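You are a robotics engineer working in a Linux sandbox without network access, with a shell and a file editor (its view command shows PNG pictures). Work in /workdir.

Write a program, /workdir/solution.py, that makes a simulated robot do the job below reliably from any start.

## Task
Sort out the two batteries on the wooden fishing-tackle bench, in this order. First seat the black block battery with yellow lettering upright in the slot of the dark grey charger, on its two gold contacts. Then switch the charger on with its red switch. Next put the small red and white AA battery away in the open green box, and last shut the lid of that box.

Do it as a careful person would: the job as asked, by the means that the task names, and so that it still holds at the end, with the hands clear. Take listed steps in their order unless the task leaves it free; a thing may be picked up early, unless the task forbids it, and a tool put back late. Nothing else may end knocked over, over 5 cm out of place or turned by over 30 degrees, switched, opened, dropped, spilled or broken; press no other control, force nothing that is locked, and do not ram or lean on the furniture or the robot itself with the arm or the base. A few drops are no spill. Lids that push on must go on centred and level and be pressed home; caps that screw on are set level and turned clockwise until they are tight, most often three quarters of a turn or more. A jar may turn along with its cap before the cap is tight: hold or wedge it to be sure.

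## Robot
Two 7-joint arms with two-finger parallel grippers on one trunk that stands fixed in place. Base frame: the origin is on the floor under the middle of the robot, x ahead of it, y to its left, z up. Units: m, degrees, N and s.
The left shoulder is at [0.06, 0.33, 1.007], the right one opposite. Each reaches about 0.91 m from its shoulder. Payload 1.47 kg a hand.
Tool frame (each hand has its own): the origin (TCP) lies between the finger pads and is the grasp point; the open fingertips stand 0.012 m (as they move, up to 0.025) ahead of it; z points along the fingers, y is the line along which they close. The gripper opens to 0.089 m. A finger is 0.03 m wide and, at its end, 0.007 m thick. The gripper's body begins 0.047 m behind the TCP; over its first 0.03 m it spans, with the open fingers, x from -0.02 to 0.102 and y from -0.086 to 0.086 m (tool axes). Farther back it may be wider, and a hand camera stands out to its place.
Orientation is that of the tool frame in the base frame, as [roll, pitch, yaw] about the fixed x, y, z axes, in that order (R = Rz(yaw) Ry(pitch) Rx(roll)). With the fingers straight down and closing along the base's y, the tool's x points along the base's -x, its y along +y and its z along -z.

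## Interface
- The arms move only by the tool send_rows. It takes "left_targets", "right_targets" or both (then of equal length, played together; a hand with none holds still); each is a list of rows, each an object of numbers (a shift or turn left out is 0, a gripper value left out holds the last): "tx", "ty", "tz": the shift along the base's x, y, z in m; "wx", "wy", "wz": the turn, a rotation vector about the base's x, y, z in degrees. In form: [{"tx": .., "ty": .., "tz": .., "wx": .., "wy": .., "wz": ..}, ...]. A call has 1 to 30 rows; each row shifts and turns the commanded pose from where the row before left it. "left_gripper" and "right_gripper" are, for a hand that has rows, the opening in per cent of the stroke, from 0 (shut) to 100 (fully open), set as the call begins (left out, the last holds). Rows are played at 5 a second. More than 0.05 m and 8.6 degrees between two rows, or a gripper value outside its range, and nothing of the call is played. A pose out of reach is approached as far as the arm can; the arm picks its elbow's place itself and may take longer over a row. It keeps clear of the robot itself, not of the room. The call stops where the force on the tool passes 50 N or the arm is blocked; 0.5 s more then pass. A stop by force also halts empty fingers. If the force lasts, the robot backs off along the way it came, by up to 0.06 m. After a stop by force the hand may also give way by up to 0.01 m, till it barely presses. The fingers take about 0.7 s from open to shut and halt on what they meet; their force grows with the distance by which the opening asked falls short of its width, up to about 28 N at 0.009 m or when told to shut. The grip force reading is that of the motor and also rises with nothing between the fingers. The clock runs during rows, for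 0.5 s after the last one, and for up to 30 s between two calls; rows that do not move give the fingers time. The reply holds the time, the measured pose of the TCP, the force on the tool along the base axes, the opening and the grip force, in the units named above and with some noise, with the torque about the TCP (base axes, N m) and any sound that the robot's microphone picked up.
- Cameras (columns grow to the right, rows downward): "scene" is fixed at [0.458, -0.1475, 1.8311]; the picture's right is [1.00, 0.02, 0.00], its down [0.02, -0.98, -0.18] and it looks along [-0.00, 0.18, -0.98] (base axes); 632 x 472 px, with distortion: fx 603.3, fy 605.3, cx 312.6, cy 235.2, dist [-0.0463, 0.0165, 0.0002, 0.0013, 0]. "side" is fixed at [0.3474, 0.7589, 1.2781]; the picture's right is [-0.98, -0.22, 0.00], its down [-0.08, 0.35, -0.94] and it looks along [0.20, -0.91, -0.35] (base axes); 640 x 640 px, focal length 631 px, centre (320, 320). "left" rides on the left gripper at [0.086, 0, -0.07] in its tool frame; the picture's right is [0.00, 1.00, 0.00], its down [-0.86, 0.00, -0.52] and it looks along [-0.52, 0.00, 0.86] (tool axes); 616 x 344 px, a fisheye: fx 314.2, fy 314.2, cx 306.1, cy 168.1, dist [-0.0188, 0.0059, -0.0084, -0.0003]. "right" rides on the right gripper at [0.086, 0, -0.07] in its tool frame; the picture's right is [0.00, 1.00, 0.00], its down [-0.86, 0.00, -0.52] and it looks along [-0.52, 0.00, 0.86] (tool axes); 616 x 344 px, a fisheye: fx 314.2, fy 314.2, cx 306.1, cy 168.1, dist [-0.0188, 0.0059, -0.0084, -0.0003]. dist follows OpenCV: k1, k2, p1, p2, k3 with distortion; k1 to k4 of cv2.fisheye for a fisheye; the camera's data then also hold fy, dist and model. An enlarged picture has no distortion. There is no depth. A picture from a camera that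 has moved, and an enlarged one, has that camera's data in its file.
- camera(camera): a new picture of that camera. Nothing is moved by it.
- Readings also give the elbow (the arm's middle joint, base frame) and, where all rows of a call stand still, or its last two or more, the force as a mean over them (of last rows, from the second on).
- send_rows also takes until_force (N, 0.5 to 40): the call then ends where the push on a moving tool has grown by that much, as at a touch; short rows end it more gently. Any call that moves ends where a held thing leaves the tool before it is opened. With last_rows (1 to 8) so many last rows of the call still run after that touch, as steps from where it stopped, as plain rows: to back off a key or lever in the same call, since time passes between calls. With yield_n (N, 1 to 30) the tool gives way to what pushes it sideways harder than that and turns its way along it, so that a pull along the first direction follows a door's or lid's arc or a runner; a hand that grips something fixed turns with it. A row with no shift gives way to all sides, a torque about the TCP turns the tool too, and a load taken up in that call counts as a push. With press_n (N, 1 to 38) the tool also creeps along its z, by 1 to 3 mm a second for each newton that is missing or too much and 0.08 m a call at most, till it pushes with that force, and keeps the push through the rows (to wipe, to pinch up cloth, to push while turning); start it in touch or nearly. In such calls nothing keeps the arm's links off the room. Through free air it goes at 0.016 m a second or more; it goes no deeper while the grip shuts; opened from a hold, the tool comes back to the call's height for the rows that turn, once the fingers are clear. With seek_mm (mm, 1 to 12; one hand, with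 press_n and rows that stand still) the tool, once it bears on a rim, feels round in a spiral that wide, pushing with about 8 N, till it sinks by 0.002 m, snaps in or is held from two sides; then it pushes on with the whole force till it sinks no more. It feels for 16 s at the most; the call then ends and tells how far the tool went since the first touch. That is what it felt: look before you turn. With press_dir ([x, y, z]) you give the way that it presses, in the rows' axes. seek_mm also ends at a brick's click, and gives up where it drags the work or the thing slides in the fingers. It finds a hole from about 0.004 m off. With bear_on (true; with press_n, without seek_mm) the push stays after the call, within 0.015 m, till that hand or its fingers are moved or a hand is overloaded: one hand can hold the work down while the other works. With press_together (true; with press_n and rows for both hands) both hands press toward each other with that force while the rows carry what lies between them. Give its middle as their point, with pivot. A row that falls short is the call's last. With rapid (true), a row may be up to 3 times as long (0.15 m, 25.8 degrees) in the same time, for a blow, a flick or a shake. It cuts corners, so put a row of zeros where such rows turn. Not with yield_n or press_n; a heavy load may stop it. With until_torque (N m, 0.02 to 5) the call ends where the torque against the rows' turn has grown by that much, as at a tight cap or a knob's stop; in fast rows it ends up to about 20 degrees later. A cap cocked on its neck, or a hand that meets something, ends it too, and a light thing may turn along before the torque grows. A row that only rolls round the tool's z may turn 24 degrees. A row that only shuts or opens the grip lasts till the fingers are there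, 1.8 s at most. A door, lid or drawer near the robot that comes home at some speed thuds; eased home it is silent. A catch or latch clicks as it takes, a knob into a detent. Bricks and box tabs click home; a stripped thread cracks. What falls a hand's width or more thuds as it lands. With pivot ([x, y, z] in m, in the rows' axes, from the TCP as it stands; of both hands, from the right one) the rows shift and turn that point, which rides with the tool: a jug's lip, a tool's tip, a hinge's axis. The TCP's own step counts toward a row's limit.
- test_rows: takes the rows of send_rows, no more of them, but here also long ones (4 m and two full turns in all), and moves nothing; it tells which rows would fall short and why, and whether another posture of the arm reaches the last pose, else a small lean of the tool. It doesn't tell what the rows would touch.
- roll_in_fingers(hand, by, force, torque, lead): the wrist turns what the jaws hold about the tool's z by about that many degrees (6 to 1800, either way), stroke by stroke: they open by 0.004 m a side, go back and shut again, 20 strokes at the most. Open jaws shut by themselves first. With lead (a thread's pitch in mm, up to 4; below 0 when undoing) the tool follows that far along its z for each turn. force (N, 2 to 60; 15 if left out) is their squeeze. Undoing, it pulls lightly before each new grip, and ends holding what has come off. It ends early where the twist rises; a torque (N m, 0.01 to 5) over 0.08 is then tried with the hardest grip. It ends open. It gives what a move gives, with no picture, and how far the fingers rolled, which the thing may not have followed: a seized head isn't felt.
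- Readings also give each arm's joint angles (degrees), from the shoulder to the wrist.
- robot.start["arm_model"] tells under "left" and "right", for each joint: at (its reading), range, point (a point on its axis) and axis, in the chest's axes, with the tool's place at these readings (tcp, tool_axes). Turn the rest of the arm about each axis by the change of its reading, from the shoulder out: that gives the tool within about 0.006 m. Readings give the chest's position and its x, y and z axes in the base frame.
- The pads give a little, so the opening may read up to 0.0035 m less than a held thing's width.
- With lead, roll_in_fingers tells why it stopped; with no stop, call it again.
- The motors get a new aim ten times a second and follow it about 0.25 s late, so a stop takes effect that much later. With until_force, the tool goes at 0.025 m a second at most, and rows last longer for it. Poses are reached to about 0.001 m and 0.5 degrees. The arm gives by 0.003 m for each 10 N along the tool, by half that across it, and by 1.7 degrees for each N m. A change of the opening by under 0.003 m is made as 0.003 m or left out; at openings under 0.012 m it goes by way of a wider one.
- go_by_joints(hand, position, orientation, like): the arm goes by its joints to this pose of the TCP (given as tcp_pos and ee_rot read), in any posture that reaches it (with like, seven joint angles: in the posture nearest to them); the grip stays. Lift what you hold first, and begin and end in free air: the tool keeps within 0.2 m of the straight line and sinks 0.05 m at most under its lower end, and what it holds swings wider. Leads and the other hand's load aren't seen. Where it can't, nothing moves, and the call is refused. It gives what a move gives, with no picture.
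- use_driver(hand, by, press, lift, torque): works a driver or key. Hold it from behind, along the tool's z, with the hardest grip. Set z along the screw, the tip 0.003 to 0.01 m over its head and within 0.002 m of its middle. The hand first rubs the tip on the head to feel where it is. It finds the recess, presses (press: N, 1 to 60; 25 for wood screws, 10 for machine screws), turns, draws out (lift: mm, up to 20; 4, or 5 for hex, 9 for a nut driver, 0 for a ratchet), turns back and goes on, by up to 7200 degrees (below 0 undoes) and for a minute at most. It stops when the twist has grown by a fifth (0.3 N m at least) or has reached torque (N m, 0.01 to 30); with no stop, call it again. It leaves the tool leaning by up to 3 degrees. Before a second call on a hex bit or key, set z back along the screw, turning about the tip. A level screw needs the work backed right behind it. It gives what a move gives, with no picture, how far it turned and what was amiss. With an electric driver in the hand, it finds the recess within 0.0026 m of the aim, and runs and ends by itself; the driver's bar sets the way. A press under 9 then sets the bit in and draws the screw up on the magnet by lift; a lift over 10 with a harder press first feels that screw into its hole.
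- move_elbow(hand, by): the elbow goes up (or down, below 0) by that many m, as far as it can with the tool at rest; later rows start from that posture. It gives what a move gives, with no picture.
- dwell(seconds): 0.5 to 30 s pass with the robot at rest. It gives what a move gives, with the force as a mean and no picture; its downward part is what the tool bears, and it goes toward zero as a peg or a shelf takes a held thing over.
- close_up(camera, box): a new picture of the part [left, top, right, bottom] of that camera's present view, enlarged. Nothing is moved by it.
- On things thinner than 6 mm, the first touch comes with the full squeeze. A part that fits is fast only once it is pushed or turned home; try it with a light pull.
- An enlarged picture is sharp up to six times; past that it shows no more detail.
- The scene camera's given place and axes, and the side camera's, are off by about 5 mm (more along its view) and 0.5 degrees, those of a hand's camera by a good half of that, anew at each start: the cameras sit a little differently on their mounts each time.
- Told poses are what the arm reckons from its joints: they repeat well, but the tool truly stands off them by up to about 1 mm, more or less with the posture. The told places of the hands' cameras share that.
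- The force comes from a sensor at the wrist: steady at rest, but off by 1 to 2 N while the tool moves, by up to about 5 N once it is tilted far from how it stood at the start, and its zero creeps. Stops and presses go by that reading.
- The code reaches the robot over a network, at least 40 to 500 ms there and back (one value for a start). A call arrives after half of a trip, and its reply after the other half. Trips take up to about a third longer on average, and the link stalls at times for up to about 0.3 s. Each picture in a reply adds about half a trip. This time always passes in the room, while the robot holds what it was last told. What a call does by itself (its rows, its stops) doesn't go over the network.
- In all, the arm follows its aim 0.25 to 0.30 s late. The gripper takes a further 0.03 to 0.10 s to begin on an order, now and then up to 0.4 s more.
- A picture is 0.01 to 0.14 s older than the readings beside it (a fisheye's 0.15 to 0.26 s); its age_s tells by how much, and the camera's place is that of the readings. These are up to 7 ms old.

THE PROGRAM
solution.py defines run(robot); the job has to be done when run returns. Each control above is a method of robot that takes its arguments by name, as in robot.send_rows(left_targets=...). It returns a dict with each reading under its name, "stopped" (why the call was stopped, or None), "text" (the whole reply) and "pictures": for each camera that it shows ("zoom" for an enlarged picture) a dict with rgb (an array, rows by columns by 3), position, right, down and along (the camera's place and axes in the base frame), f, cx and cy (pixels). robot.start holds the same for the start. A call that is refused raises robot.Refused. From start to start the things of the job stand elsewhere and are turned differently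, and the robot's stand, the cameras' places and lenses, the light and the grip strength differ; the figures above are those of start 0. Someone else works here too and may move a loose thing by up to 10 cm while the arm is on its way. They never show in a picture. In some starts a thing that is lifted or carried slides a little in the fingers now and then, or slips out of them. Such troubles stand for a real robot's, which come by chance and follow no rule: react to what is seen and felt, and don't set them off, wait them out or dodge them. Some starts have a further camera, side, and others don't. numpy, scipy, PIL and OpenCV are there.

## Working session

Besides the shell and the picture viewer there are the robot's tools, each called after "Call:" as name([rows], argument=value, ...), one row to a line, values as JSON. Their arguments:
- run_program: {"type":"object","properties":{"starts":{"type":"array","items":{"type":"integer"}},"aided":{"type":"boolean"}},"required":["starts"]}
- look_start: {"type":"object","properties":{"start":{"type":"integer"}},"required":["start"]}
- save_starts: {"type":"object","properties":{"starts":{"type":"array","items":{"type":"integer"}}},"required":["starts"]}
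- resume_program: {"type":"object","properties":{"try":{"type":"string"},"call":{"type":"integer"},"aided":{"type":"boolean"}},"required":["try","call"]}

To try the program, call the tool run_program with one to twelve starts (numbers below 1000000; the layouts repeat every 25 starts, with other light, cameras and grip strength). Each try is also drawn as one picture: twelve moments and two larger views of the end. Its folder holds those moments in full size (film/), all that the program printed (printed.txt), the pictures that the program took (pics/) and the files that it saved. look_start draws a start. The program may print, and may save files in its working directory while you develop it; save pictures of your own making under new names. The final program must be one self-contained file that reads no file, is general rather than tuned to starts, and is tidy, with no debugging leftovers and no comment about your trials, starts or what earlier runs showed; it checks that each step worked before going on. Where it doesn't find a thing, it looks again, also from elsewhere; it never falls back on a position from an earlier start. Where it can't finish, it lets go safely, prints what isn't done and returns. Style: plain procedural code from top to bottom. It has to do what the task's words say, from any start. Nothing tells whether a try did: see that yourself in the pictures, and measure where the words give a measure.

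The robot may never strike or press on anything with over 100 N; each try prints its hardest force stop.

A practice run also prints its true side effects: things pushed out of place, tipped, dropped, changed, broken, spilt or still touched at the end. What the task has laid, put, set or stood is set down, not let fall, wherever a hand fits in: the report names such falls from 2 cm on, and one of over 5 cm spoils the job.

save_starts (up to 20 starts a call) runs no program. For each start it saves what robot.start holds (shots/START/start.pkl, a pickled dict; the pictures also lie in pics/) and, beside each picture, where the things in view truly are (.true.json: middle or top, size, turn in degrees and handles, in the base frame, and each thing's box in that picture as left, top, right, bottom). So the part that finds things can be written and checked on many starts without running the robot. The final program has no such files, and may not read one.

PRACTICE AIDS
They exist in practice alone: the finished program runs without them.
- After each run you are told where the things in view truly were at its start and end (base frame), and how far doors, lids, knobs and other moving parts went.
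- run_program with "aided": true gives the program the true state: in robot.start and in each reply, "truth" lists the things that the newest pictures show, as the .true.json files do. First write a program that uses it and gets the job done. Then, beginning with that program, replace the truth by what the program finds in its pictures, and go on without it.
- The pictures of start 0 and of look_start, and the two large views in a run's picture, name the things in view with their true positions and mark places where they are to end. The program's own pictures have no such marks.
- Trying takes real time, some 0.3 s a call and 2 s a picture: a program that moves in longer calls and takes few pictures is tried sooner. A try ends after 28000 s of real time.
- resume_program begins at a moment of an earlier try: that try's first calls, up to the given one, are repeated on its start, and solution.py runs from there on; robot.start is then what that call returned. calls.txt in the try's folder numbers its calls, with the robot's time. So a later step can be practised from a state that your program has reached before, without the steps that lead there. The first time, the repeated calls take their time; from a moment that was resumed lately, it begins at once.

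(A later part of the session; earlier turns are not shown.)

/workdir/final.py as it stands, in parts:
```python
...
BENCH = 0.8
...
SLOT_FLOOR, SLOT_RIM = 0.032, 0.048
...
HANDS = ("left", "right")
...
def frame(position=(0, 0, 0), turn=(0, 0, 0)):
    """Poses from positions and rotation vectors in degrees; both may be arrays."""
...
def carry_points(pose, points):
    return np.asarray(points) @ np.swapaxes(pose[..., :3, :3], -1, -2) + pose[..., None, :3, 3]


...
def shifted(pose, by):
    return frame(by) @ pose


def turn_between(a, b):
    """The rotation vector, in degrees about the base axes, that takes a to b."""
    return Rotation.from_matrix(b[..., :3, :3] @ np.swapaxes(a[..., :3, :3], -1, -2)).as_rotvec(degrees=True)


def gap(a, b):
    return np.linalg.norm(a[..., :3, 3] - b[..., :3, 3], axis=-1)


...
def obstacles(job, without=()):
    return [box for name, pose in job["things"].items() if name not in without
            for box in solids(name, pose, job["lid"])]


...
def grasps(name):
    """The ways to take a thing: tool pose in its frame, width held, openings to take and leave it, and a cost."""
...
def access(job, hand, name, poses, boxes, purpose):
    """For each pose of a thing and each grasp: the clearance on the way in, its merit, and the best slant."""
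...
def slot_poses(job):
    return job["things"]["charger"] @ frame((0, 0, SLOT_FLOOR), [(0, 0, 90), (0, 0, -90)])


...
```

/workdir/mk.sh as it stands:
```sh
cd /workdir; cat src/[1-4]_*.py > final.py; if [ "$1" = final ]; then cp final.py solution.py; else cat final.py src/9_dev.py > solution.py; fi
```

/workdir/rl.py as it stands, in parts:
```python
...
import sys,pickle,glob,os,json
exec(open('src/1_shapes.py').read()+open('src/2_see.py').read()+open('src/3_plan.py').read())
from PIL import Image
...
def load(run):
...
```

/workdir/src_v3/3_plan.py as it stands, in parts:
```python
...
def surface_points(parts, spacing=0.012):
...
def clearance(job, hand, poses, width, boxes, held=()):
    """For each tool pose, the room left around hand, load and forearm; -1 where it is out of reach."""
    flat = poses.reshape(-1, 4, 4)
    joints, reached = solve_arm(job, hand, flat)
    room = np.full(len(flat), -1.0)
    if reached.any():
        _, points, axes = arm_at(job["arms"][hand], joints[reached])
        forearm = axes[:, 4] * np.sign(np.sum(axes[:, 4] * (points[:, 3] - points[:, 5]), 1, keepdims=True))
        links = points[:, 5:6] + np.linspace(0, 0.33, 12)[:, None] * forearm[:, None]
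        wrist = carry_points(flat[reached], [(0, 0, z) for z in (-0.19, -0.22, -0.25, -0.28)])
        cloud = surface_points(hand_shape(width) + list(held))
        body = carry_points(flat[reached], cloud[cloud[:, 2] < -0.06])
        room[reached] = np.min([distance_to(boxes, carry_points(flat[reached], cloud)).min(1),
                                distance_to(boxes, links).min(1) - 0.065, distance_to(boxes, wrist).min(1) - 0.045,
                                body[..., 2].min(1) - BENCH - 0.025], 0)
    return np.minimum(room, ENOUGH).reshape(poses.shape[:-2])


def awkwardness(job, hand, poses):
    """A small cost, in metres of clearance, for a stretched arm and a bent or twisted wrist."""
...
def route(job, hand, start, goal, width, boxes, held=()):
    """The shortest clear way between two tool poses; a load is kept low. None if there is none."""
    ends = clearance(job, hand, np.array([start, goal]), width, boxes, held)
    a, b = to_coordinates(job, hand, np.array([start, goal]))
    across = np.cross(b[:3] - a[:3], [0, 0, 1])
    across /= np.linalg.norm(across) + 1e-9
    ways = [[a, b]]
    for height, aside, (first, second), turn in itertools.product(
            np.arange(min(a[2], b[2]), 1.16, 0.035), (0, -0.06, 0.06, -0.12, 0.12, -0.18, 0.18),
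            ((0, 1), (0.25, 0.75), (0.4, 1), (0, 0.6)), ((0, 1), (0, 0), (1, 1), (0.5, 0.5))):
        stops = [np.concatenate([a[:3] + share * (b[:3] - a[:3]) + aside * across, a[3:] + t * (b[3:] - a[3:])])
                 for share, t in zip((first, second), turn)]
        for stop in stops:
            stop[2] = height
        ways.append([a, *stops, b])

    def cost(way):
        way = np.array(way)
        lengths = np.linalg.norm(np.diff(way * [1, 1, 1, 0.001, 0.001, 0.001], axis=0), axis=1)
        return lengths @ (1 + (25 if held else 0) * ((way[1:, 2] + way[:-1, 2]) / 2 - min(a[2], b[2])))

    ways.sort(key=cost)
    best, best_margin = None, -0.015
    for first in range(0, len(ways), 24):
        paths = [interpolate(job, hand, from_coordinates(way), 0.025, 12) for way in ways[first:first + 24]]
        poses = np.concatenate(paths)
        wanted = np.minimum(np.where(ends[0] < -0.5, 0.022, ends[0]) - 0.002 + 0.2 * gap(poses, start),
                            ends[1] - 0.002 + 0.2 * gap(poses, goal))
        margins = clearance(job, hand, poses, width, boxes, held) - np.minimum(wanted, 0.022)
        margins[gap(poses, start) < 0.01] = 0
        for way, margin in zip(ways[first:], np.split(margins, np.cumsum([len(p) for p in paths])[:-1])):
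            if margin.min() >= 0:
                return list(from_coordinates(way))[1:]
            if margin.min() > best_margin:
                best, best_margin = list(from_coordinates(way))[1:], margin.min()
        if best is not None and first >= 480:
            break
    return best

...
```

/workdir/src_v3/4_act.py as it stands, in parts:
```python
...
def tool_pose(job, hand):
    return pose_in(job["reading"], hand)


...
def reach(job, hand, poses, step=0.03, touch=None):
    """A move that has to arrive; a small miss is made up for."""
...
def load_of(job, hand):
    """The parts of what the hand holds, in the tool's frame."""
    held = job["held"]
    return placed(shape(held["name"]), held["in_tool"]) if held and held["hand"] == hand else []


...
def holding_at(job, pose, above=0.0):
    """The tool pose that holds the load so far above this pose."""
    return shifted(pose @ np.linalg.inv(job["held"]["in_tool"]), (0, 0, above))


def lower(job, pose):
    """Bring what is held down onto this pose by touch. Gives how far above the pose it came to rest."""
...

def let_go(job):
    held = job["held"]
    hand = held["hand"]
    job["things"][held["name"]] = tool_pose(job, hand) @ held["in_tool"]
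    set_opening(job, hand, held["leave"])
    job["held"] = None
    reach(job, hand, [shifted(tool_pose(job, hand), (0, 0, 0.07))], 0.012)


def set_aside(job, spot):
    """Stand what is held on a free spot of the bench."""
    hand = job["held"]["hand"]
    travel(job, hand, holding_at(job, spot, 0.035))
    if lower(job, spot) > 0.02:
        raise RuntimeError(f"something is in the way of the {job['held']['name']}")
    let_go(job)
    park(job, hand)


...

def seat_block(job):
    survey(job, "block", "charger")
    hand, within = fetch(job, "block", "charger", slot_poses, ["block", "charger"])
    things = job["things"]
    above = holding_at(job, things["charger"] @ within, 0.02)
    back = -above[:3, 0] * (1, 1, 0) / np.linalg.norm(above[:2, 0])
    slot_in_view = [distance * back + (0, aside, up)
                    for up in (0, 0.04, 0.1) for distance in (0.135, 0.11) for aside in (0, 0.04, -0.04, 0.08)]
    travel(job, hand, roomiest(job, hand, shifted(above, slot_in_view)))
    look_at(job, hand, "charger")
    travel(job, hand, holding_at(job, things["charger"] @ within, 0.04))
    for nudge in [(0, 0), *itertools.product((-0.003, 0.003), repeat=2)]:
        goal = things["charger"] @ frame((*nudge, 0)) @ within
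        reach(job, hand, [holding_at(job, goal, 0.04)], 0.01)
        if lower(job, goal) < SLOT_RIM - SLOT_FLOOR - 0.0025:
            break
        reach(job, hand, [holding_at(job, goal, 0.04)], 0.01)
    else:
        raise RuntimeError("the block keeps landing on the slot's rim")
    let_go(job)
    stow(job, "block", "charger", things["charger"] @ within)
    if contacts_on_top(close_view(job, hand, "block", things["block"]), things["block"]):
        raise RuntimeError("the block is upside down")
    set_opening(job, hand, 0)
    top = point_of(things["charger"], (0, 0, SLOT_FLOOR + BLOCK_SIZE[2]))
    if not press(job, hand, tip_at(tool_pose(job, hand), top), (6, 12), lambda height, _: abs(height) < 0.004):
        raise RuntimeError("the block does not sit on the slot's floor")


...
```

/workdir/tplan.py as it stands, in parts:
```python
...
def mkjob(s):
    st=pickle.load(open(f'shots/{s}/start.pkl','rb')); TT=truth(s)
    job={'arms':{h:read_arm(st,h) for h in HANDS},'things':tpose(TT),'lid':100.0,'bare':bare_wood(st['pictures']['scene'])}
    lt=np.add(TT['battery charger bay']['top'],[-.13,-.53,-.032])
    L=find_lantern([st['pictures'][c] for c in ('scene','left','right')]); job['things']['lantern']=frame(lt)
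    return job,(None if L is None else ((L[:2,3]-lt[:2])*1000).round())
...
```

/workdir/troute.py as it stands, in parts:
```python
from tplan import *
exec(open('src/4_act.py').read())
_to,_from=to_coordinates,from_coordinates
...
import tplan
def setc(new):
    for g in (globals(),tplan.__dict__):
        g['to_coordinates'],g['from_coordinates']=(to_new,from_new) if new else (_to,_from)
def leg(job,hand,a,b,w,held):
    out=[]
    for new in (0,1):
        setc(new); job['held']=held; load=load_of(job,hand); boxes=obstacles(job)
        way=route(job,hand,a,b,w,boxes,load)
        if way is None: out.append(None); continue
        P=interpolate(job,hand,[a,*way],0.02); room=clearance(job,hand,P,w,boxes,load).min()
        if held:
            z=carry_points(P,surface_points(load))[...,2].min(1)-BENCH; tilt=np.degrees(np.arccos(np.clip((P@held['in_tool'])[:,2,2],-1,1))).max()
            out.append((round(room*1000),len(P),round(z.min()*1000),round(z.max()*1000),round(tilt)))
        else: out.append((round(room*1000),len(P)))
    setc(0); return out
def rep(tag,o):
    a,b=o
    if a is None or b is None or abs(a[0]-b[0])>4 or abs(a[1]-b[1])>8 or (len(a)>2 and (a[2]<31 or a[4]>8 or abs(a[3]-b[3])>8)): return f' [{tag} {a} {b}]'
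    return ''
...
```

```bash
cd /workdir && python3 - <<'E'
import re
p=open('src/3_plan.py').read()
p=p.replace('''                                body[..., 2].min(1) - BENCH - 0.025], 0)
    return''','''                                body[..., 2].min(1) - BENCH - 0.025], 0)
        if held:
            underside = carry_points(flat[reached], surface_points(held))[..., 2].min(1)
            room[reached] = np.minimum(room[reached], underside - BENCH - 0.01)
    return''')
p=p.replace('''    ways = [[a, b]]
    for height, aside, (first, second), turn in itertools.product(
            np.arange(min(a[2], b[2]), 1.16, 0.035), (0, -0.06, 0.06, -0.12, 0.12, -0.18, 0.18),
''','''    ways, low = [[a, b]], min(a[2], b[2])
    for height, aside, (first, second), turn in itertools.product(
            [*np.arange(low, 1.16, 0.035), *([low + 0.012] if held else [])], (0, -0.06, 0.06, -0.12, 0.12, -0.18, 0.18),
''')
p=p.replace("/ 2 - min(a[2], b[2])))","/ 2 - low))")
p=p.replace('''            [*np.arange(low, 1.16, 0.035), *([low + 0.012] if held else [])], (0, -0.06, 0.06, -0.12, 0.12, -0.18, 0.18),
''','''            [*np.arange(low, 1.16, 0.035), *[low + 0.012] * bool(held)], (0, -0.06, 0.06, -0.12, 0.12, -0.18, 0.18),
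''')
open('src/3_plan.py','w').write(p)

a=open('src/4_act.py').read()
a=a.replace('''def let_go(job):''','''def allow_for_slide(job, by):
    """Note that what is held hangs so much lower in the fingers."""
    held = job["held"]
    tool = tool_pose(job, held["hand"])
    held["in_tool"] = np.linalg.inv(tool) @ shifted(tool @ held["in_tool"], (0, 0, -by))


def let_go(job):''')
a=a.replace("    if lower(job, spot) > 0.02:\n        raise RuntimeError(f\"something","    if lower(job, spot) > 0.03:\n        raise RuntimeError(f\"something")
old=a[a.index("    for nudge in [(0, 0), *itertools"):a.index("    else:\n        raise RuntimeError(\"the block keeps")]
new='''    for nudge in [(0, 0), ONTO_RIM, (0, 0), *itertools.product((-0.003, 0.003), repeat=2)]:
        goal = things["charger"] @ frame((*nudge, 0)) @ within
        reach(job, hand, [holding_at(job, goal, 0.04)], 0.01)
        above_rim = lower(job, goal) - (SLOT_RIM - SLOT_FLOOR)
        if above_rim < -0.0025:
            break
        allow_for_slide(job, max(above_rim, 0))
        reach(job, hand, [holding_at(job, goal, 0.04)], 0.01)
'''
a=a.replace(old,new)
a=a.replace('''def seat_block(job):
''','''ONTO_RIM = (0.008, 0.008)


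def seat_block(job):
    """Lower the block into the slot. If it lands high, the rim is felt to tell a miss from a slide in the fingers."""
''')
open('src/4_act.py','w').write(a)
E
diff -r src_v3 src
cat > troute2.py <<'E'
src=open('troute.py').read()
src=src.replace("def setc(new):\n    for g in (globals(),tplan.__dict__):\n        g['to_coordinates'],g['from_coordinates']=(to_new,from_new) if new else (_to,_from)",
"_C=[compile(open(f).read(),f,'exec') for f in('src_v3/3_plan.py','src/3_plan.py')]\ndef setc(new):\n    for g in (globals(),tplan.__dict__): exec(_C[new],g)")
src=src.replace("room=clearance(job,hand,P,w,boxes,load).min()","setc(0); room=clearance(job,hand,P,w,boxes,load).min()").replace("or a[4]>8 ","")
src=src.replace("def leg(job,hand,a,b,w,held):\n","def leg(job,hand,a,b,w,held):\n    if not held: return [(0,0),(0,0)]\n")
exec(src)
E
(OMP_NUM_THREADS=1 timeout 560 python3 troute2.py 0 40 > /tmp/ra.txt 2>&1 &  OMP_NUM_THREADS=1 timeout 560 python3 troute2.py 40 80 > /tmp/rb.txt 2>&1; wait); cat /tmp/ra.txt /tmp/rb.txt | grep '\[\|NOPLAN\|Error\|line' | cut -c1-250; cat /tmp/ra.txt /tmp/rb.txt | wc -l
```

```text
diff -r src_v3/3_plan.py src/3_plan.py
116a117,119
>         if held:
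>             underside = carry_points(flat[reached], surface_points(held))[..., 2].min(1)
>             room[reached] = np.minimum(room[reached], underside - BENCH - 0.01)
134c137
<     ways = [[a, b]]
---
>     ways, low = [[a, b]], min(a[2], b[2])
136c139
<             np.arange(min(a[2], b[2]), 1.16, 0.035), (0, -0.06, 0.06, -0.12, 0.12, -0.18, 0.18),
---
>             [*np.arange(low, 1.16, 0.035), *[low + 0.012] * bool(held)], (0, -0.06, 0.06, -0.12, 0.12, -0.18, 0.18),
147c150
<         return lengths @ (1 + (25 if held else 0) * ((way[1:, 2] + way[:-1, 2]) / 2 - min(a[2], b[2])))
---
>         return lengths @ (1 + (25 if held else 0) * ((way[1:, 2] + way[:-1, 2]) / 2 - low))
diff -r src_v3/4_act.py src/4_act.py
395a396,402
> def allow_for_slide(job, by):
>     """Note that what is held hangs so much lower in the fingers."""
>     held = job["held"]
>     tool = tool_pose(job, held["hand"])
>     held["in_tool"] = np.linalg.inv(tool) @ shifted(tool @ held["in_tool"], (0, 0, -by))
> 
> 
409c416
<     if lower(job, spot) > 0.02:
---
>     if lower(job, spot) > 0.03:
483a491,493
> ONTO_RIM = (0.008, 0.008)
> 
> 
484a495
>     """Lower the block into the slot. If it lands high, the rim is felt to tell a miss from a slide in the fingers."""
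495c506
<     for nudge in [(0, 0), *itertools.product((-0.003, 0.003), repeat=2)]:
---
>     for nudge in [(0, 0), ONTO_RIM, (0, 0), *itertools.product((-0.003, 0.003), repeat=2)]:
498c509,510
<         if lower(job, goal) < SLOT_RIM - SLOT_FLOOR - 0.0025:
---
>         above_rim = lower(job, goal) - (SLOT_RIM - SLOT_FLOOR)
>         if above_rim < -0.0025:
499a512
>         allow_for_slide(job, max(above_rim, 0))
2 [block stage (8, 31, 24, 35, 28) (8, 31, 24, 35, 28)]
4 [carry (30, 22, 29, 52, 13) (23, 26, 34, 52, 13)]
5 [carry (24, 20, 32, 52, 8) (29, 20, 34, 52, 8)]
14 [carry (24, 22, 28, 52, 17) (30, 20, 32, 52, 17)]
16 [block stage (23, 26, 28, 35, 15) (23, 26, 34, 42, 15)]
30 [carry (23, 25, 29, 52, 14) (28, 25, 32, 52, 14)]
32 [carry (24, 15, 32, 52, 7) (30, 13, 35, 52, 7)]
33 [carry (23, 27, 29, 52, 13) (23, 27, 33, 52, 13)]
39 [carry (24, 20, 29, 52, 13) (30, 18, 34, 52, 13)]
40 [carry (30, 26, 28, 52, 16) (-1000, 24, 39, 52, 16)]
41 [block stage (28, 29, 24, 35, 17) (28, 29, 35, 60, 17)]
43 [carry (24, 22, 28, 52, 16) (30, 20, 32, 52, 16)]
45 [carry (24, 29, 23, 52, 29) (29, 29, 35, 52, 29)]
50 [carry (24, 23, 28, 52, 17) (29, 23, 40, 52, 17)]
52 [block stage (27, 11, 35, 70, 0) (26, 11, 35, 47, 0)] [carry (23, 29, 24, 52, 27) (-1, 31, 24, 52, 27)]
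53 [carry (24, 19, 30, 52, 12) (30, 17, 34, 52, 12)]
55 [carry (24, 28, 24, 52, 27) (29, 28, 36, 52, 27)]
60 [carry (24, 18, 30, 52, 10) (30, 16, 34, 52, 10)]
67 [carry (24, 18, 30, 52, 11) (30, 16, 34, 52, 11)]
68 [carry (24, 29, 25, 52, 24) (29, 29, 37, 52, 24)]
70 [carry (24, 17, 31, 52, 9) (30, 15, 35, 52, 9)]
73 [carry (24, 26, 28, 52, 17) (29, 23, 40, 52, 17)] [cellcarry (24, 33, 46, 175, 0) (20, 35, 40, 105, 0)]
74 [block stage (23, 19, 35, 70, 7) (22, 19, 35, 47, 7)]
80
```

```bash
cd /workdir && python3 - <<'E'
p=open('src/3_plan.py').read()
p=p.replace("        margins[gap(poses, start) < 0.01] = 0\n","        margins[(gap(poses, start) < 0.01) & (np.linalg.norm(turn_between(poses, start), axis=1) < 12)] = 0\n")
p=p.replace('''    for height, aside, (first, second), turn in itertools.product(
            [*np.arange(low, 1.16, 0.035), *[low + 0.012] * bool(held)], (0, -0.06, 0.06, -0.12, 0.12, -0.18, 0.18),
''','''    heights = list(np.arange(low, 1.16, 0.035)) + ([low + 0.012] if held else [])
    for height, aside, (first, second), turn in itertools.product(
            heights, (0, -0.06, 0.06, -0.12, 0.12, -0.18, 0.18),
''')
open('src/3_plan.py','w').write(p)
t=open('troute2.py').read()
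t=t.replace('src=src.replace("def leg(','#src=src.replace("def leg(').replace("exec(src)","src=src.replace('(a[2]<31 or abs(a[3]-b[3])>8)','(b[2]<31 or b[3]-a[3]>15)').replace('abs(a[0]-b[0])>4','a[0]-b[0]>8 or b[0]<6').replace('abs(a[1]-b[1])>8','b[1]-a[1]>8')\nexec(src)")
open('troute2.py','w').write(t)
E
(OMP_NUM_THREADS=1 timeout 570 python3 troute2.py 0 40 > /tmp/ra.txt 2>&1 &  OMP_NUM_THREADS=1 timeout 570 python3 troute2.py 40 80 > /tmp/rb.txt 2>&1; wait); cat /tmp/ra.txt /tmp/rb.txt | grep '\[\|NOPLAN\|Error\|line' | cut -c1-250; cat /tmp/ra.txt /tmp/rb.txt | wc -l
```

```text
2 [block stage (8, 31, 24, 35, 28) (8, 31, 24, 35, 28)]
40 [carry (30, 26, 28, 52, 16) (-1000, 24, 39, 52, 16)]
41 [block stage (28, 29, 24, 35, 17) (28, 29, 35, 60, 17)]
80
```

```bash
cd /workdir && cat > t_slide.py <<'E'

# ---- emulated slides (practice only)
import random as _rnd
_SL={'todo':True}
_so=set_opening
def set_opening(job,hand,width):
    if width==0 and _SL['todo'] and _SL.get('final'):
        _SL['todo']=False; s=_rnd.uniform(0.013,0.025); print('SLIDE %.4f'%s)
        reach(job,hand,[shifted(tool_pose(job,hand),(0,0,s))],0.01)
    _so(job,hand,width)
_tk=take
def take(job,name,plan):
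    _SL['final']=plan['final']; _tk(job,name,plan)
_lw=lower
def lower(job,pose):
    r=_lw(job,pose); print('landed %.4f'%r); return r
STEPS=STEPS[:2]+STEPS[-1:]
E
sh mk.sh && cat t_slide.py >> solution.py && python3 -c "import ast;ast.parse(open('solution.py').read())"
```

```text
(no output)
```

Call:
run_program(starts=[23024,16008,203,211,216,220], aided=true)

```text
start 23024: the program ran to its end; ended at 102 s after 52 calls; force stops 0; side effects: none; picture: runs/021_start23024/film.png
truly, at the start (base frame, m): sounder battery middle [0.737, 0.018, 0.825], turned 107.0 degrees; battery charger bay top [0.77, 0.15, 0.832], turned -90.0 degrees; battery charger switch middle [0.708, 0.115, 0.835], turned to -10.0 degrees (shut -10.0, open 10.0); aa battery middle [0.421, 0.115, 0.807], turned -165.0 degrees; lure box middle [0.6, -0.129, 0.825], turned 23.0 degrees; lure box lid middle [0.572, -0.063, 0.92], turned to 100.0 degrees (shut 0.0, open 100.0); spoon lure middle [0.495, 0.297, 0.811], turned -90.0 degrees; spoon lure middle [0.499, 0.346, 0.811], turned -77.0 degrees; lure tray middle [0.51, 0.38, 0.812], turned -90.0 degrees; wobbler lure middle [0.513, 0.395, 0.816], turned -86.0 degrees; wobbler lure middle [0.503, 0.437, 0.816], turned -79.0 degrees; oil lantern middle [0.64, -0.38, 0.977], turned -90.0 degrees; oil lantern globe middle [0.638, -0.38, 0.929], slid to -0.0 (shut 0.0, open 0.04)
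truly, at the end (base frame, m): sounder battery middle [0.769, 0.147, 0.857], turned 89.0 degrees; battery charger bay top [0.77, 0.15, 0.832], turned -90.0 degrees; battery charger switch middle [0.708, 0.115, 0.835], turned to -10.0 degrees (shut -10.0, open 10.0); aa battery middle [0.421, 0.115, 0.807], turned -165.0 degrees; lure box middle [0.6, -0.129, 0.825], turned 23.0 degrees; lure box lid middle [0.572, -0.063, 0.92], turned to 100.0 degrees (shut 0.0, open 100.0); spoon lure middle [0.499, 0.346, 0.811], turned -77.0 degrees; wobbler lure middle [0.513, 0.395, 0.816], turned -86.0 degrees; wobbler lure middle [0.503, 0.437, 0.816], turned -79.0 degrees; spoon lure middle [0.495, 0.297, 0.811], turned -90.0 degrees; lure tray middle [0.51, 0.38, 0.812], turned -90.0 degrees; wobbler lure middle [0.504, 0.475, 0.816], turned -85.0 degrees; oil lantern middle [0.64, -0.38, 0.977], turned -90.0 degrees; oil lantern globe middle [0.638, -0.38, 0.929], slid to -0.0 (shut 0.0, open 0.04); oil lantern wick dial middle [0.571, -0.38, 0.832], turned to 0.0 degrees (shut 0.0, open 90.0)
truly, parts that move: battery charger switch turns from -10 (shut) to 10 (open) degrees: -10 at the start, -10 to -10 on the way, -10 at the end; lure box lid turns from 0 (shut) to 100 (open) degrees: 100 at the start, 100 to 100 on the way, 100 at the end; oil lantern globe slides from 0 (shut) to 40 (open) mm: -0 at the start, -0 to -0 on the way, -0 at the end; oil lantern wick dial turns from 0 (shut) to 90 (open) degrees: 0 at the start, 0 to 0 on the way, 0 at the end; kitchen scale tare button slides from 0 (shut) to 2 (open) mm: -0 at the start, -0 to -0 on the way, -0 at the end; dynamo lamp crank turns from 0 (shut) to 360 (open) degrees: 0 at the start, 0 to 0 on the way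, 0 at the end; dynamo lamp switch turns from -10 (shut) to 10 (open) degrees: -10 at the start, -10 to -10 on the way, -10 at the end
SLIDE 0.0214
landed 0.0214
landed 0.0319
landed 0.0001
All done.
cpu 10

start 16008: the program ran to its end; ended at 196 s after 100 calls; force stops 0; side effects: charger was pushed out of place; picture: runs/021_start16008/film.png
truly, at the start (base frame, m): sounder battery middle [0.514, -0.109, 0.825], turned -141.0 degrees; battery charger bay top [0.77, 0.15, 0.832], turned -90.0 degrees; battery charger switch middle [0.708, 0.115, 0.835], turned to -10.0 degrees (shut -10.0, open 10.0); aa battery middle [0.405, 0.182, 0.807], turned 57.0 degrees; lure box middle [0.639, -0.046, 0.825], turned -3.0 degrees; lure box lid middle [0.642, 0.026, 0.92], turned to 100.0 degrees (shut 0.0, open 100.0); spoon lure middle [0.495, 0.297, 0.811], turned -90.0 degrees; spoon lure middle [0.499, 0.346, 0.811], turned -77.0 degrees; wobbler lure middle [0.513, 0.395, 0.816], turned -86.0 degrees; lure tray middle [0.51, 0.38, 0.812], turned -90.0 degrees; wobbler lure middle [0.503, 0.437, 0.816], turned -79.0 degrees; wobbler lure middle [0.504, 0.475, 0.816], turned -85.0 degrees; oil lantern middle [0.64, -0.38, 0.977], turned -90.0 degrees
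truly, at the end (base frame, m): sounder battery middle [0.771, 0.072, 0.857], turned 89.0 degrees; battery charger bay top [0.77, 0.073, 0.832], turned -91.0 degrees; battery charger switch middle [0.707, 0.039, 0.835], turned to -10.0 degrees (shut -10.0, open 10.0); aa battery middle [0.405, 0.182, 0.807], turned 57.0 degrees; lure box middle [0.639, -0.046, 0.825], turned -3.0 degrees; lure box lid middle [0.642, 0.026, 0.92], turned to 100.0 degrees (shut 0.0, open 100.0); spoon lure middle [0.499, 0.346, 0.811], turned -77.0 degrees; wobbler lure middle [0.513, 0.395, 0.816], turned -86.0 degrees; wobbler lure middle [0.503, 0.437, 0.816], turned -79.0 degrees; spoon lure middle [0.495, 0.297, 0.811], turned -90.0 degrees; lure tray middle [0.51, 0.38, 0.812], turned -90.0 degrees; wobbler lure middle [0.504, 0.475, 0.816], turned -85.0 degrees; oil lantern middle [0.64, -0.38, 0.977], turned -90.0 degrees; oil lantern globe middle [0.638, -0.38, 0.929], slid to -0.0 (shut 0.0, open 0.04); oil lantern wick dial middle [0.571, -0.38, 0.832], turned to 0.0 degrees (shut 0.0, open 90.0)
truly, parts that move: battery charger switch turns from -10 (shut) to 10 (open) degrees: -10 at the start, -10 to -10 on the way, -10 at the end; lure box lid turns from 0 (shut) to 100 (open) degrees: 100 at the start, 100 to 100 on the way, 100 at the end; oil lantern globe slides from 0 (shut) to 40 (open) mm: -0 at the start, -0 to -0 on the way, -0 at the end; oil lantern wick dial turns from 0 (shut) to 90 (open) degrees: 0 at the start, 0 to 0 on the way, 0 at the end; kitchen scale tare button slides from 0 (shut) to 2 (open) mm: -0 at the start, -0 to -0 on the way, -0 at the end; tackle bench seventh drawer slides from 0 (shut) to 394 (open) mm: 0 at the start, 0 to 0 on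 the way, 0 at the end; tackle bench sixth drawer slides from 0 (shut) to 394 (open) mm: 0 at the start, 0 to 0 on the way, 0 at the end; tackle bench eighth drawer slides from 0 (shut) to 394 (open) mm: 0 at the start, 0 to 0 on the way, 0 at the end
SLIDE 0.0176
landed 0.0249
landed 0.0142
landed 0.0143
landed 0.0144
landed 0.0143
landed 0.0142
landed 0.0142
seat the block battery in the charger: the block keeps landing on the slot's rim
landed 0.0159
landed 0.0000
All done.
cpu 17

start 203: the program ran to its end; ended at 101 s after 52 calls; force stops 0; side effects: none; picture: runs/021_start203/film.png
truly, at the start (base frame, m): sounder battery middle [0.568, 0.013, 0.825], turned -83.0 degrees; battery charger bay top [0.77, 0.15, 0.832], turned -90.0 degrees; battery charger switch middle [0.708, 0.115, 0.835], turned to -10.0 degrees (shut -10.0, open 10.0); aa battery middle [0.403, 0.245, 0.807], turned -177.0 degrees; lure box middle [0.504, -0.196, 0.825], turned 11.0 degrees; lure box lid middle [0.49, -0.126, 0.92], turned to 100.0 degrees (shut 0.0, open 100.0); spoon lure middle [0.495, 0.297, 0.811], turned -90.0 degrees; oil lantern middle [0.64, -0.38, 0.977], turned -90.0 degrees; spoon lure middle [0.499, 0.346, 0.811], turned -77.0 degrees; oil lantern globe middle [0.638, -0.38, 0.929], slid to -0.0 (shut 0.0, open 0.04)
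truly, at the end (base frame, m): sounder battery middle [0.77, 0.151, 0.857], turned -90.0 degrees; battery charger bay top [0.77, 0.15, 0.832], turned -90.0 degrees; battery charger switch middle [0.708, 0.115, 0.835], turned to -10.0 degrees (shut -10.0, open 10.0); aa battery middle [0.403, 0.245, 0.807], turned -177.0 degrees; lure box middle [0.504, -0.196, 0.825], turned 11.0 degrees; lure box lid middle [0.49, -0.126, 0.92], turned to 100.0 degrees (shut 0.0, open 100.0); spoon lure middle [0.499, 0.346, 0.811], turned -77.0 degrees; wobbler lure middle [0.513, 0.395, 0.816], turned -86.0 degrees; wobbler lure middle [0.503, 0.437, 0.816], turned -79.0 degrees; spoon lure middle [0.495, 0.297, 0.811], turned -90.0 degrees; lure tray middle [0.51, 0.38, 0.812], turned -90.0 degrees; wobbler lure middle [0.504, 0.475, 0.816], turned -85.0 degrees; oil lantern middle [0.64, -0.38, 0.977], turned -90.0 degrees; oil lantern globe middle [0.638, -0.38, 0.929], slid to -0.0 (shut 0.0, open 0.04); oil lantern wick dial middle [0.571, -0.38, 0.832], turned to 0.0 degrees (shut 0.0, open 90.0)
truly, parts that move: battery charger switch turns from -10 (shut) to 10 (open) degrees: -10 at the start, -10 to -10 on the way, -10 at the end; lure box lid turns from 0 (shut) to 100 (open) degrees: 100 at the start, 100 to 100 on the way, 100 at the end; oil lantern globe slides from 0 (shut) to 40 (open) mm: -0 at the start, -0 to -0 on the way, -0 at the end; oil lantern wick dial turns from 0 (shut) to 90 (open) degrees: 0 at the start, 0 to 0 on the way, 0 at the end; kitchen scale tare button slides from 0 (shut) to 2 (open) mm: -0 at the start, -0 to -0 on the way, -0 at the end; dynamo lamp crank turns from 0 (shut) to 360 (open) degrees: 0 at the start, 0 to 0 on the way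, 0 at the end; dynamo lamp switch turns from -10 (shut) to 10 (open) degrees: -10 at the start, -10 to -10 on the way, -10 at the end
SLIDE 0.0183
landed 0.0178
landed 0.0319
landed 0.0002
All done.
cpu 10

start 211: the program ran to its end; ended at 113 s after 52 calls; force stops 0; side effects: none; picture: runs/021_start211/film.png
truly, at the start (base frame, m): sounder battery middle [0.484, -0.142, 0.825], turned 168.0 degrees; battery charger bay top [0.77, 0.15, 0.832], turned -90.0 degrees; battery charger switch middle [0.708, 0.115, 0.835], turned to -10.0 degrees (shut -10.0, open 10.0); aa battery middle [0.544, 0.108, 0.807], turned 161.0 degrees; lure box middle [0.603, -0.046, 0.825], turned 175.0 degrees; lure box lid middle [0.597, -0.117, 0.92], turned to 100.0 degrees (shut 0.0, open 100.0); oil lantern middle [0.64, -0.38, 0.977], turned -90.0 degrees; oil lantern globe middle [0.638, -0.38, 0.929], slid to -0.0 (shut 0.0, open 0.04); spoon lure middle [0.495, 0.297, 0.811], turned -90.0 degrees; oil lantern wick dial middle [0.571, -0.38, 0.832], turned to 0.0 degrees (shut 0.0, open 90.0); spoon lure middle [0.499, 0.346, 0.811], turned -77.0 degrees
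truly, at the end (base frame, m): sounder battery middle [0.768, 0.152, 0.857], turned 90.0 degrees; battery charger bay top [0.77, 0.15, 0.832], turned -90.0 degrees; battery charger switch middle [0.708, 0.115, 0.835], turned to -10.0 degrees (shut -10.0, open 10.0); aa battery middle [0.544, 0.108, 0.807], turned 161.0 degrees; lure box middle [0.603, -0.046, 0.825], turned 175.0 degrees; lure box lid middle [0.597, -0.117, 0.92], turned to 100.0 degrees (shut 0.0, open 100.0); spoon lure middle [0.499, 0.346, 0.811], turned -77.0 degrees; wobbler lure middle [0.513, 0.395, 0.816], turned -86.0 degrees; spoon lure middle [0.495, 0.297, 0.811], turned -90.0 degrees; wobbler lure middle [0.503, 0.437, 0.816], turned -79.0 degrees; lure tray middle [0.51, 0.38, 0.812], turned -90.0 degrees; wobbler lure middle [0.504, 0.475, 0.816], turned -85.0 degrees; oil lantern middle [0.64, -0.38, 0.977], turned -90.0 degrees; oil lantern globe middle [0.638, -0.38, 0.929], slid to -0.0 (shut 0.0, open 0.04); oil lantern wick dial middle [0.571, -0.38, 0.832], turned to 0.0 degrees (shut 0.0, open 90.0)
truly, parts that move: battery charger switch turns from -10 (shut) to 10 (open) degrees: -10 at the start, -10 to -10 on the way, -10 at the end; lure box lid turns from 0 (shut) to 100 (open) degrees: 100 at the start, 100 to 100 on the way, 100 at the end; oil lantern globe slides from 0 (shut) to 40 (open) mm: -0 at the start, -0 to -0 on the way, -0 at the end; oil lantern wick dial turns from 0 (shut) to 90 (open) degrees: 0 at the start, 0 to 0 on the way, 0 at the end; kitchen scale tare button slides from 0 (shut) to 2 (open) mm: -0 at the start, -0 to -0 on the way, -0 at the end; dynamo lamp crank turns from 0 (shut) to 360 (open) degrees: 0 at the start, 0 to 0 on the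 way, 0 at the end; dynamo lamp switch turns from -10 (shut) to 10 (open) degrees: -10 at the start, -10 to -10 on the way, -10 at the end
SLIDE 0.0151
landed 0.0160
landed 0.0319
landed -0.0001
All done.
cpu 11

start 216: the program ran to its end; ended at 152 s after 74 calls; force stops 0; side effects: none; picture: runs/021_start216/film.png
truly, at the start (base frame, m): sounder battery middle [0.584, -0.185, 0.825], turned -102.0 degrees; battery charger bay top [0.77, 0.1, 0.832], turned -90.0 degrees; battery charger switch middle [0.708, 0.065, 0.835], turned to -10.0 degrees (shut -10.0, open 10.0); aa battery middle [0.639, 0.183, 0.807], turned -155.0 degrees; lure box middle [0.459, -0.165, 0.825], turned -113.0 degrees; lure box lid middle [0.525, -0.193, 0.92], turned to 100.0 degrees (shut 0.0, open 100.0); oil lantern middle [0.64, -0.43, 0.977], turned -90.0 degrees; oil lantern globe middle [0.638, -0.43, 0.929], slid to -0.0 (shut 0.0, open 0.04); oil lantern wick dial middle [0.571, -0.43, 0.832], turned to 0.0 degrees (shut 0.0, open 90.0); spoon lure middle [0.495, 0.247, 0.811], turned -90.0 degrees; spoon lure middle [0.499, 0.296, 0.811], turned -77.0 degrees; kitchen scale tare button middle [0.744, -0.285, 0.819], slid to -0.0 (shut 0.0, open 0.002); lure tray middle [0.51, 0.33, 0.812], turned -90.0 degrees; wobbler lure middle [0.513, 0.345, 0.816], turned -86.0 degrees; wobbler lure middle [0.503, 0.387, 0.816], turned -79.0 degrees
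truly, at the end (base frame, m): sounder battery middle [0.771, 0.097, 0.857], turned 90.0 degrees; battery charger bay top [0.77, 0.1, 0.832], turned -90.0 degrees; battery charger switch middle [0.708, 0.065, 0.835], turned to -10.0 degrees (shut -10.0, open 10.0); aa battery middle [0.639, 0.183, 0.807], turned -155.0 degrees; lure box middle [0.459, -0.165, 0.825], turned -113.0 degrees; lure box lid middle [0.525, -0.193, 0.92], turned to 100.0 degrees (shut 0.0, open 100.0); wobbler lure middle [0.503, 0.387, 0.816], turned -79.0 degrees; wobbler lure middle [0.513, 0.345, 0.816], turned -86.0 degrees; wobbler lure middle [0.504, 0.425, 0.816], turned -85.0 degrees; spoon lure middle [0.499, 0.296, 0.811], turned -77.0 degrees; lure tray middle [0.51, 0.33, 0.812], turned -90.0 degrees; spoon lure middle [0.495, 0.247, 0.811], turned -90.0 degrees; oil lantern middle [0.64, -0.43, 0.977], turned -90.0 degrees; oil lantern globe middle [0.638, -0.43, 0.929], slid to -0.0 (shut 0.0, open 0.04); oil lantern wick dial middle [0.571, -0.43, 0.832], turned to 0.0 degrees (shut 0.0, open 90.0)
truly, parts that move: battery charger switch turns from -10 (shut) to 10 (open) degrees: -10 at the start, -10 to -10 on the way, -10 at the end; lure box lid turns from 0 (shut) to 100 (open) degrees: 100 at the start, 100 to 100 on the way, 100 at the end; oil lantern globe slides from 0 (shut) to 40 (open) mm: -0 at the start, -0 to -0 on the way, -0 at the end; oil lantern wick dial turns from 0 (shut) to 90 (open) degrees: 0 at the start, 0 to 0 on the way, 0 at the end; kitchen scale tare button slides from 0 (shut) to 2 (open) mm: -0 at the start, -0 to -0 on the way, -0 at the end; dynamo lamp crank turns from 0 (shut) to 360 (open) degrees: 0 at the start, 0 to 0 on the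 way, 0 at the end; dynamo lamp switch turns from -10 (shut) to 10 (open) degrees: -10 at the start, -10 to -10 on the way, -10 at the end
landed -0.0001
SLIDE 0.0224
landed 0.0223
landed 0.0320
landed 0.0000
All done.
cpu 22

start 220: the program ran to its end; ended at 122 s after 53 calls; force stops 0; side effects: none; picture: runs/021_start220/film.png
truly, at the start (base frame, m): sounder battery middle [0.521, 0.099, 0.825], turned -105.0 degrees; battery charger bay top [0.77, 0.15, 0.832], turned -90.0 degrees; battery charger switch middle [0.708, 0.115, 0.835], turned to -10.0 degrees (shut -10.0, open 10.0); aa battery middle [0.634, 0.304, 0.807], turned -58.0 degrees; lure box middle [0.48, -0.173, 0.825], turned -58.0 degrees; lure box lid middle [0.541, -0.135, 0.92], turned to 100.0 degrees (shut 0.0, open 100.0); spoon lure middle [0.495, 0.297, 0.811], turned -90.0 degrees; spoon lure middle [0.499, 0.346, 0.811], turned -77.0 degrees; wobbler lure middle [0.513, 0.395, 0.816], turned -86.0 degrees; lure tray middle [0.51, 0.38, 0.812], turned -90.0 degrees; wobbler lure middle [0.503, 0.437, 0.816], turned -79.0 degrees; wobbler lure middle [0.504, 0.475, 0.816], turned -85.0 degrees; oil lantern middle [0.64, -0.38, 0.977], turned -90.0 degrees
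truly, at the end (base frame, m): sounder battery middle [0.772, 0.151, 0.857], turned -90.0 degrees; battery charger bay top [0.77, 0.15, 0.832], turned -90.0 degrees; battery charger switch middle [0.708, 0.115, 0.835], turned to -10.0 degrees (shut -10.0, open 10.0); aa battery middle [0.634, 0.304, 0.807], turned -58.0 degrees; lure box middle [0.48, -0.173, 0.825], turned -58.0 degrees; lure box lid middle [0.541, -0.135, 0.92], turned to 100.0 degrees (shut 0.0, open 100.0); spoon lure middle [0.499, 0.346, 0.811], turned -77.0 degrees; wobbler lure middle [0.513, 0.395, 0.816], turned -86.0 degrees; wobbler lure middle [0.503, 0.437, 0.816], turned -79.0 degrees; spoon lure middle [0.495, 0.297, 0.811], turned -90.0 degrees; lure tray middle [0.51, 0.38, 0.812], turned -90.0 degrees; wobbler lure middle [0.504, 0.475, 0.816], turned -85.0 degrees; oil lantern middle [0.64, -0.38, 0.977], turned -90.0 degrees; oil lantern globe middle [0.638, -0.38, 0.929], slid to -0.0 (shut 0.0, open 0.04); oil lantern wick dial middle [0.571, -0.38, 0.832], turned to 0.0 degrees (shut 0.0, open 90.0)
truly, parts that move: battery charger switch turns from -10 (shut) to 10 (open) degrees: -10 at the start, -10 to -10 on the way, -10 at the end; lure box lid turns from 0 (shut) to 100 (open) degrees: 100 at the start, 100 to 100 on the way, 100 at the end; oil lantern globe slides from 0 (shut) to 40 (open) mm: -0 at the start, -0 to -0 on the way, -0 at the end; oil lantern wick dial turns from 0 (shut) to 90 (open) degrees: 0 at the start, 0 to 0 on the way, 0 at the end; kitchen scale tare button slides from 0 (shut) to 2 (open) mm: -0 at the start, -0 to -0 on the way, -0 at the end; dynamo lamp crank turns from 0 (shut) to 360 (open) degrees: 0 at the start, 0 to 0 on the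 way, 0 at the end; dynamo lamp switch turns from -10 (shut) to 10 (open) degrees: -10 at the start, -10 to -10 on the way, -10 at the end
SLIDE 0.0177
landed 0.0178
landed 0.0322
landed -0.0003
All done.
cpu 10
```

```bash
cd /workdir && grep "^\[" runs/021_start16008/log.txt | sed -n 1,32p | cut -c1-170; python3 - <<'E'
import pickle,glob,numpy as np
for f in sorted(glob.glob('runs/021_start16008/p0[2-4]*.pkl')):
    d=pickle.load(open(f,'rb')); T={t['name']:t for t in d['truth'] or []}
    b=T.get('sounder battery',{}); c=T.get('battery charger bay',{})
    print(f[-8:],d['cam'],d['tool']['left'][0][:3,3].round(3),b.get('centre'),b.get('tilt'),b.get('foot_top_z'),c.get('top'))
E
```

```text
[5] lens [-3.7  0.8  6.2] 0.96
[8] lens [ 2.8 -0.7  0.6] 0.99
[10] find scene block [0.98] 0.77 err [13.1  3.7] 0.1 []
[13] find scene block [0.99] 0.75 err [-1.8  1.1] 0.1 []
[14] take block left final room 0.021 w 0.045 slant 0 [  0.51  -0.11   0.85  34.72 -42.66  39.15] -> [  0.77   0.16   0.88 -55.    -0.33 -89.66] err [-1.8  1.1] 0.1
[17] look l block 1.00 err [ 1.4 -0.6] 0.5 
[19] look l block 1.00 err [ 1.2 -1. ] 0.5 
[21] look l block 0.99 err [ 1.4 -1. ] 0.5 
[25] HELD off [ -0.2  -0.1 -18.6] tilt 0
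[25] lifted t=53.0 21.0
[28] HELD off [  0.2   0.8 -18.3] tilt 1
[28] look l charger 1.00 err [-0.6 -0.7] 0.5 
[31] HELD off [  0.9   7.1 -15.3] tilt 19
[32]    l [0.7715, 0.148, 0.9036] F [0.4, -0.5, -3.0] w 0.0449   TOUCH t=69.8 
[32] lower 0.0249
[35] HELD off [ 0.2  7.6 -6.3] tilt 19
[36]    l [0.7801, 0.156, 0.9018] F [0.4, -0.3, -2.7] w 0.0449   TOUCH t=75.7 
[36] lower 0.0142
[39] HELD off [ 0.5  6.9 -5.8] tilt 19
[40]    l [0.7719, 0.1488, 0.9019] F [0.2, -0.5, -2.7] w 0.0449   TOUCH t=81.5 
[40] lower 0.0143
[43] HELD off [ 0.2  7.9 -6.6] tilt 19
[44]    l [0.7681, 0.1467, 0.902] F [0.5, 0.4, -2.5] w 0.0449   TOUCH t=87.2 
[44] lower 0.0144
[47] HELD off [ 1.   7.1 -5.9] tilt 19
[48]    l [0.7693, 0.1521, 0.9019] F [0.3, -0.5, -2.4] w 0.0449   TOUCH t=92.8 
[48] lower 0.0143
[51] HELD off [-0.2  7.4 -6.6] tilt 19
[52]    l [0.775, 0.1466, 0.9018] F [0.5, -0.7, -3.1] w 0.0449   TOUCH t=98.5 
[52] lower 0.0142
[55] HELD off [-0.   7.  -5.9] tilt 19
[56]    l [0.7751, 0.1515, 0.9018] F [0.7, -0.7, -3.0] w 0.0449   TOUCH t=104.1 
p021.pkl left [ 0.51  -0.114  0.847] [0.514, -0.109, 0.825] 0 [0.8, 0.85] [0.77, 0.15, 0.832]
p025.pkl scene [ 0.51  -0.114  0.899] [0.515, -0.11, 0.859] 0 [0.834, 0.884] [0.77, 0.15, 0.832]
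p028.pkl left [0.767 0.227 0.898] [0.767, 0.221, 0.858] 1 [0.833, 0.884] [0.772, 0.143, 0.832]
p031.pkl left [0.771 0.15  0.919] [0.772, 0.15, 0.882] 19 [0.847, 0.917] [0.771, 0.081, 0.832]
p035.pkl left [0.779 0.158 0.927] [0.779, 0.159, 0.89] 19 [0.855, 0.925] [0.77, 0.076, 0.832]
p039.pkl left [0.772 0.149 0.927] [0.772, 0.149, 0.891] 19 [0.855, 0.926] [0.77, 0.076, 0.832]
p043.pkl left [0.769 0.146 0.927] [0.769, 0.147, 0.89] 19 [0.855, 0.926] [0.77, 0.075, 0.832]
p047.pkl left [0.768 0.152 0.928] [0.769, 0.152, 0.891] 19 [0.856, 0.926] [0.77, 0.073, 0.832]
```

```bash
cd /workdir && cat > tview.py <<'E'
from tplan import *
exec(open('src/4_act.py').read())
import collections
def old(back): return [d*back+(0,x,u) for u in(0,0.04,0.1) for d in(0.135,0.11) for x in(0,0.04,-0.04,0.08)]
def new(back): return [d*back+(x,y,u) for x in (0,-0.05) for u in(0,0.025,0.06,0.1) for d in(0.135,0.11) for y in(0,0.04,-0.04,0.08)]+[0.05*back+(0,0,0.025)]
cnt=collections.Counter(); low=collections.defaultdict(list)
for s in range(int(sys.argv[1]),int(sys.argv[2]),2):
    job,_=mkjob(s); job['stowed']={}; del job['things']['block']
    G=slot_poses(job)
    for h in HANDS:
        room=access(job,h,'block',G[:1],obstacles(job,['charger']),'leave')[0][0]
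        for i in np.where(room>0.008)[0]:
            p=grasps('block')[i]; job['held']=dict(p,hand=h,name='block',in_tool=np.linalg.inv(p['pose']))
            above=holding_at(job,G[0],0.02); back=-above[:3,0]*(1,1,0)/np.linalg.norm(above[:2,0])
            cnt['n']+=1
            for tag,f in(('old',old),('new',new)):
                O=np.array(f(back)); r=clearance(job,h,shifted(above,O),p['across'],obstacles(job),load_of(job,h)); k=np.minimum(r,0.02).argmax()
                if r[k]<0.0195: low[tag].append((s,h[0],int(i),round(r[k]*1000)))
                if tag=='new': cnt['last' if k==len(O)-1 else 'x%d'%(k//32)]+=1
print(cnt); print({k:(len(v),v[:25]) for k,v in low.items()})
E
(OMP_NUM_THREADS=1 timeout 570 python3 tview.py 0 13 > /tmp/ra.txt 2>&1 &  OMP_NUM_THREADS=1 timeout 570 python3 tview.py 14 25 > /tmp/rb.txt 2>&1; wait); cat /tmp/ra.txt /tmp/rb.txt | cut -c1-900
```

```text
Counter({'n': 97, 'x0': 71, 'x1': 26})
{'old': (30, [(0, 'l', 14, -1000), (0, 'l', 35, -1000), (0, 'l', 69, -1000), (0, 'l', 72, -1000), (2, 'l', 14, -1000), (2, 'l', 35, -1000), (2, 'l', 69, -1000), (2, 'l', 72, -1000), (4, 'l', 14, -1000), (4, 'l', 35, -1000), (4, 'l', 69, -1000), (4, 'l', 72, -1000), (6, 'l', 14, -1000), (6, 'l', 35, -1000), (6, 'l', 69, -1000), (6, 'l', 72, -1000), (8, 'l', 14, -1000), (8, 'l', 35, -1000), (8, 'l', 69, -1000), (8, 'l', 72, -1000), (10, 'l', 14, -1000), (10, 'l', 35, -1000), (10, 'l', 69, -1000), (10, 'l', 72, -1000), (12, 'l', 14, -1000)]), 'new': (2, [(12, 'l', 15, -1000), (12, 'r', 13, -1000)])}
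Counter({'n': 84, 'x0': 65, 'x1': 19})
{'old': (23, [(14, 'l', 14, -1000), (16, 'l', 14, -1000), (16, 'l', 15, -1000), (16, 'l', 68, 4), (16, 'l', 69, 4), (16, 'l', 72, -1000), (16, 'r', 13, -1000), (18, 'l', 14, -1000), (18, 'l', 35, -1000), (18, 'l', 69, -1000), (18, 'l', 72, -1000), (20, 'l', 14, -1000), (20, 'l', 35, -1000), (20, 'l', 69, -1000), (20, 'l', 72, -1000), (22, 'l', 14, -1000), (22, 'l', 35, -1000), (22, 'l', 69, -1000), (22, 'l', 72, -1000), (24, 'l', 14, -1000), (24, 'l', 35, -1000), (24, 'l', 69, -1000), (24, 'l', 72, -1000)]), 'new': (2, [(16, 'l', 15, -1000), (16, 'r', 13, -1000)])}
```

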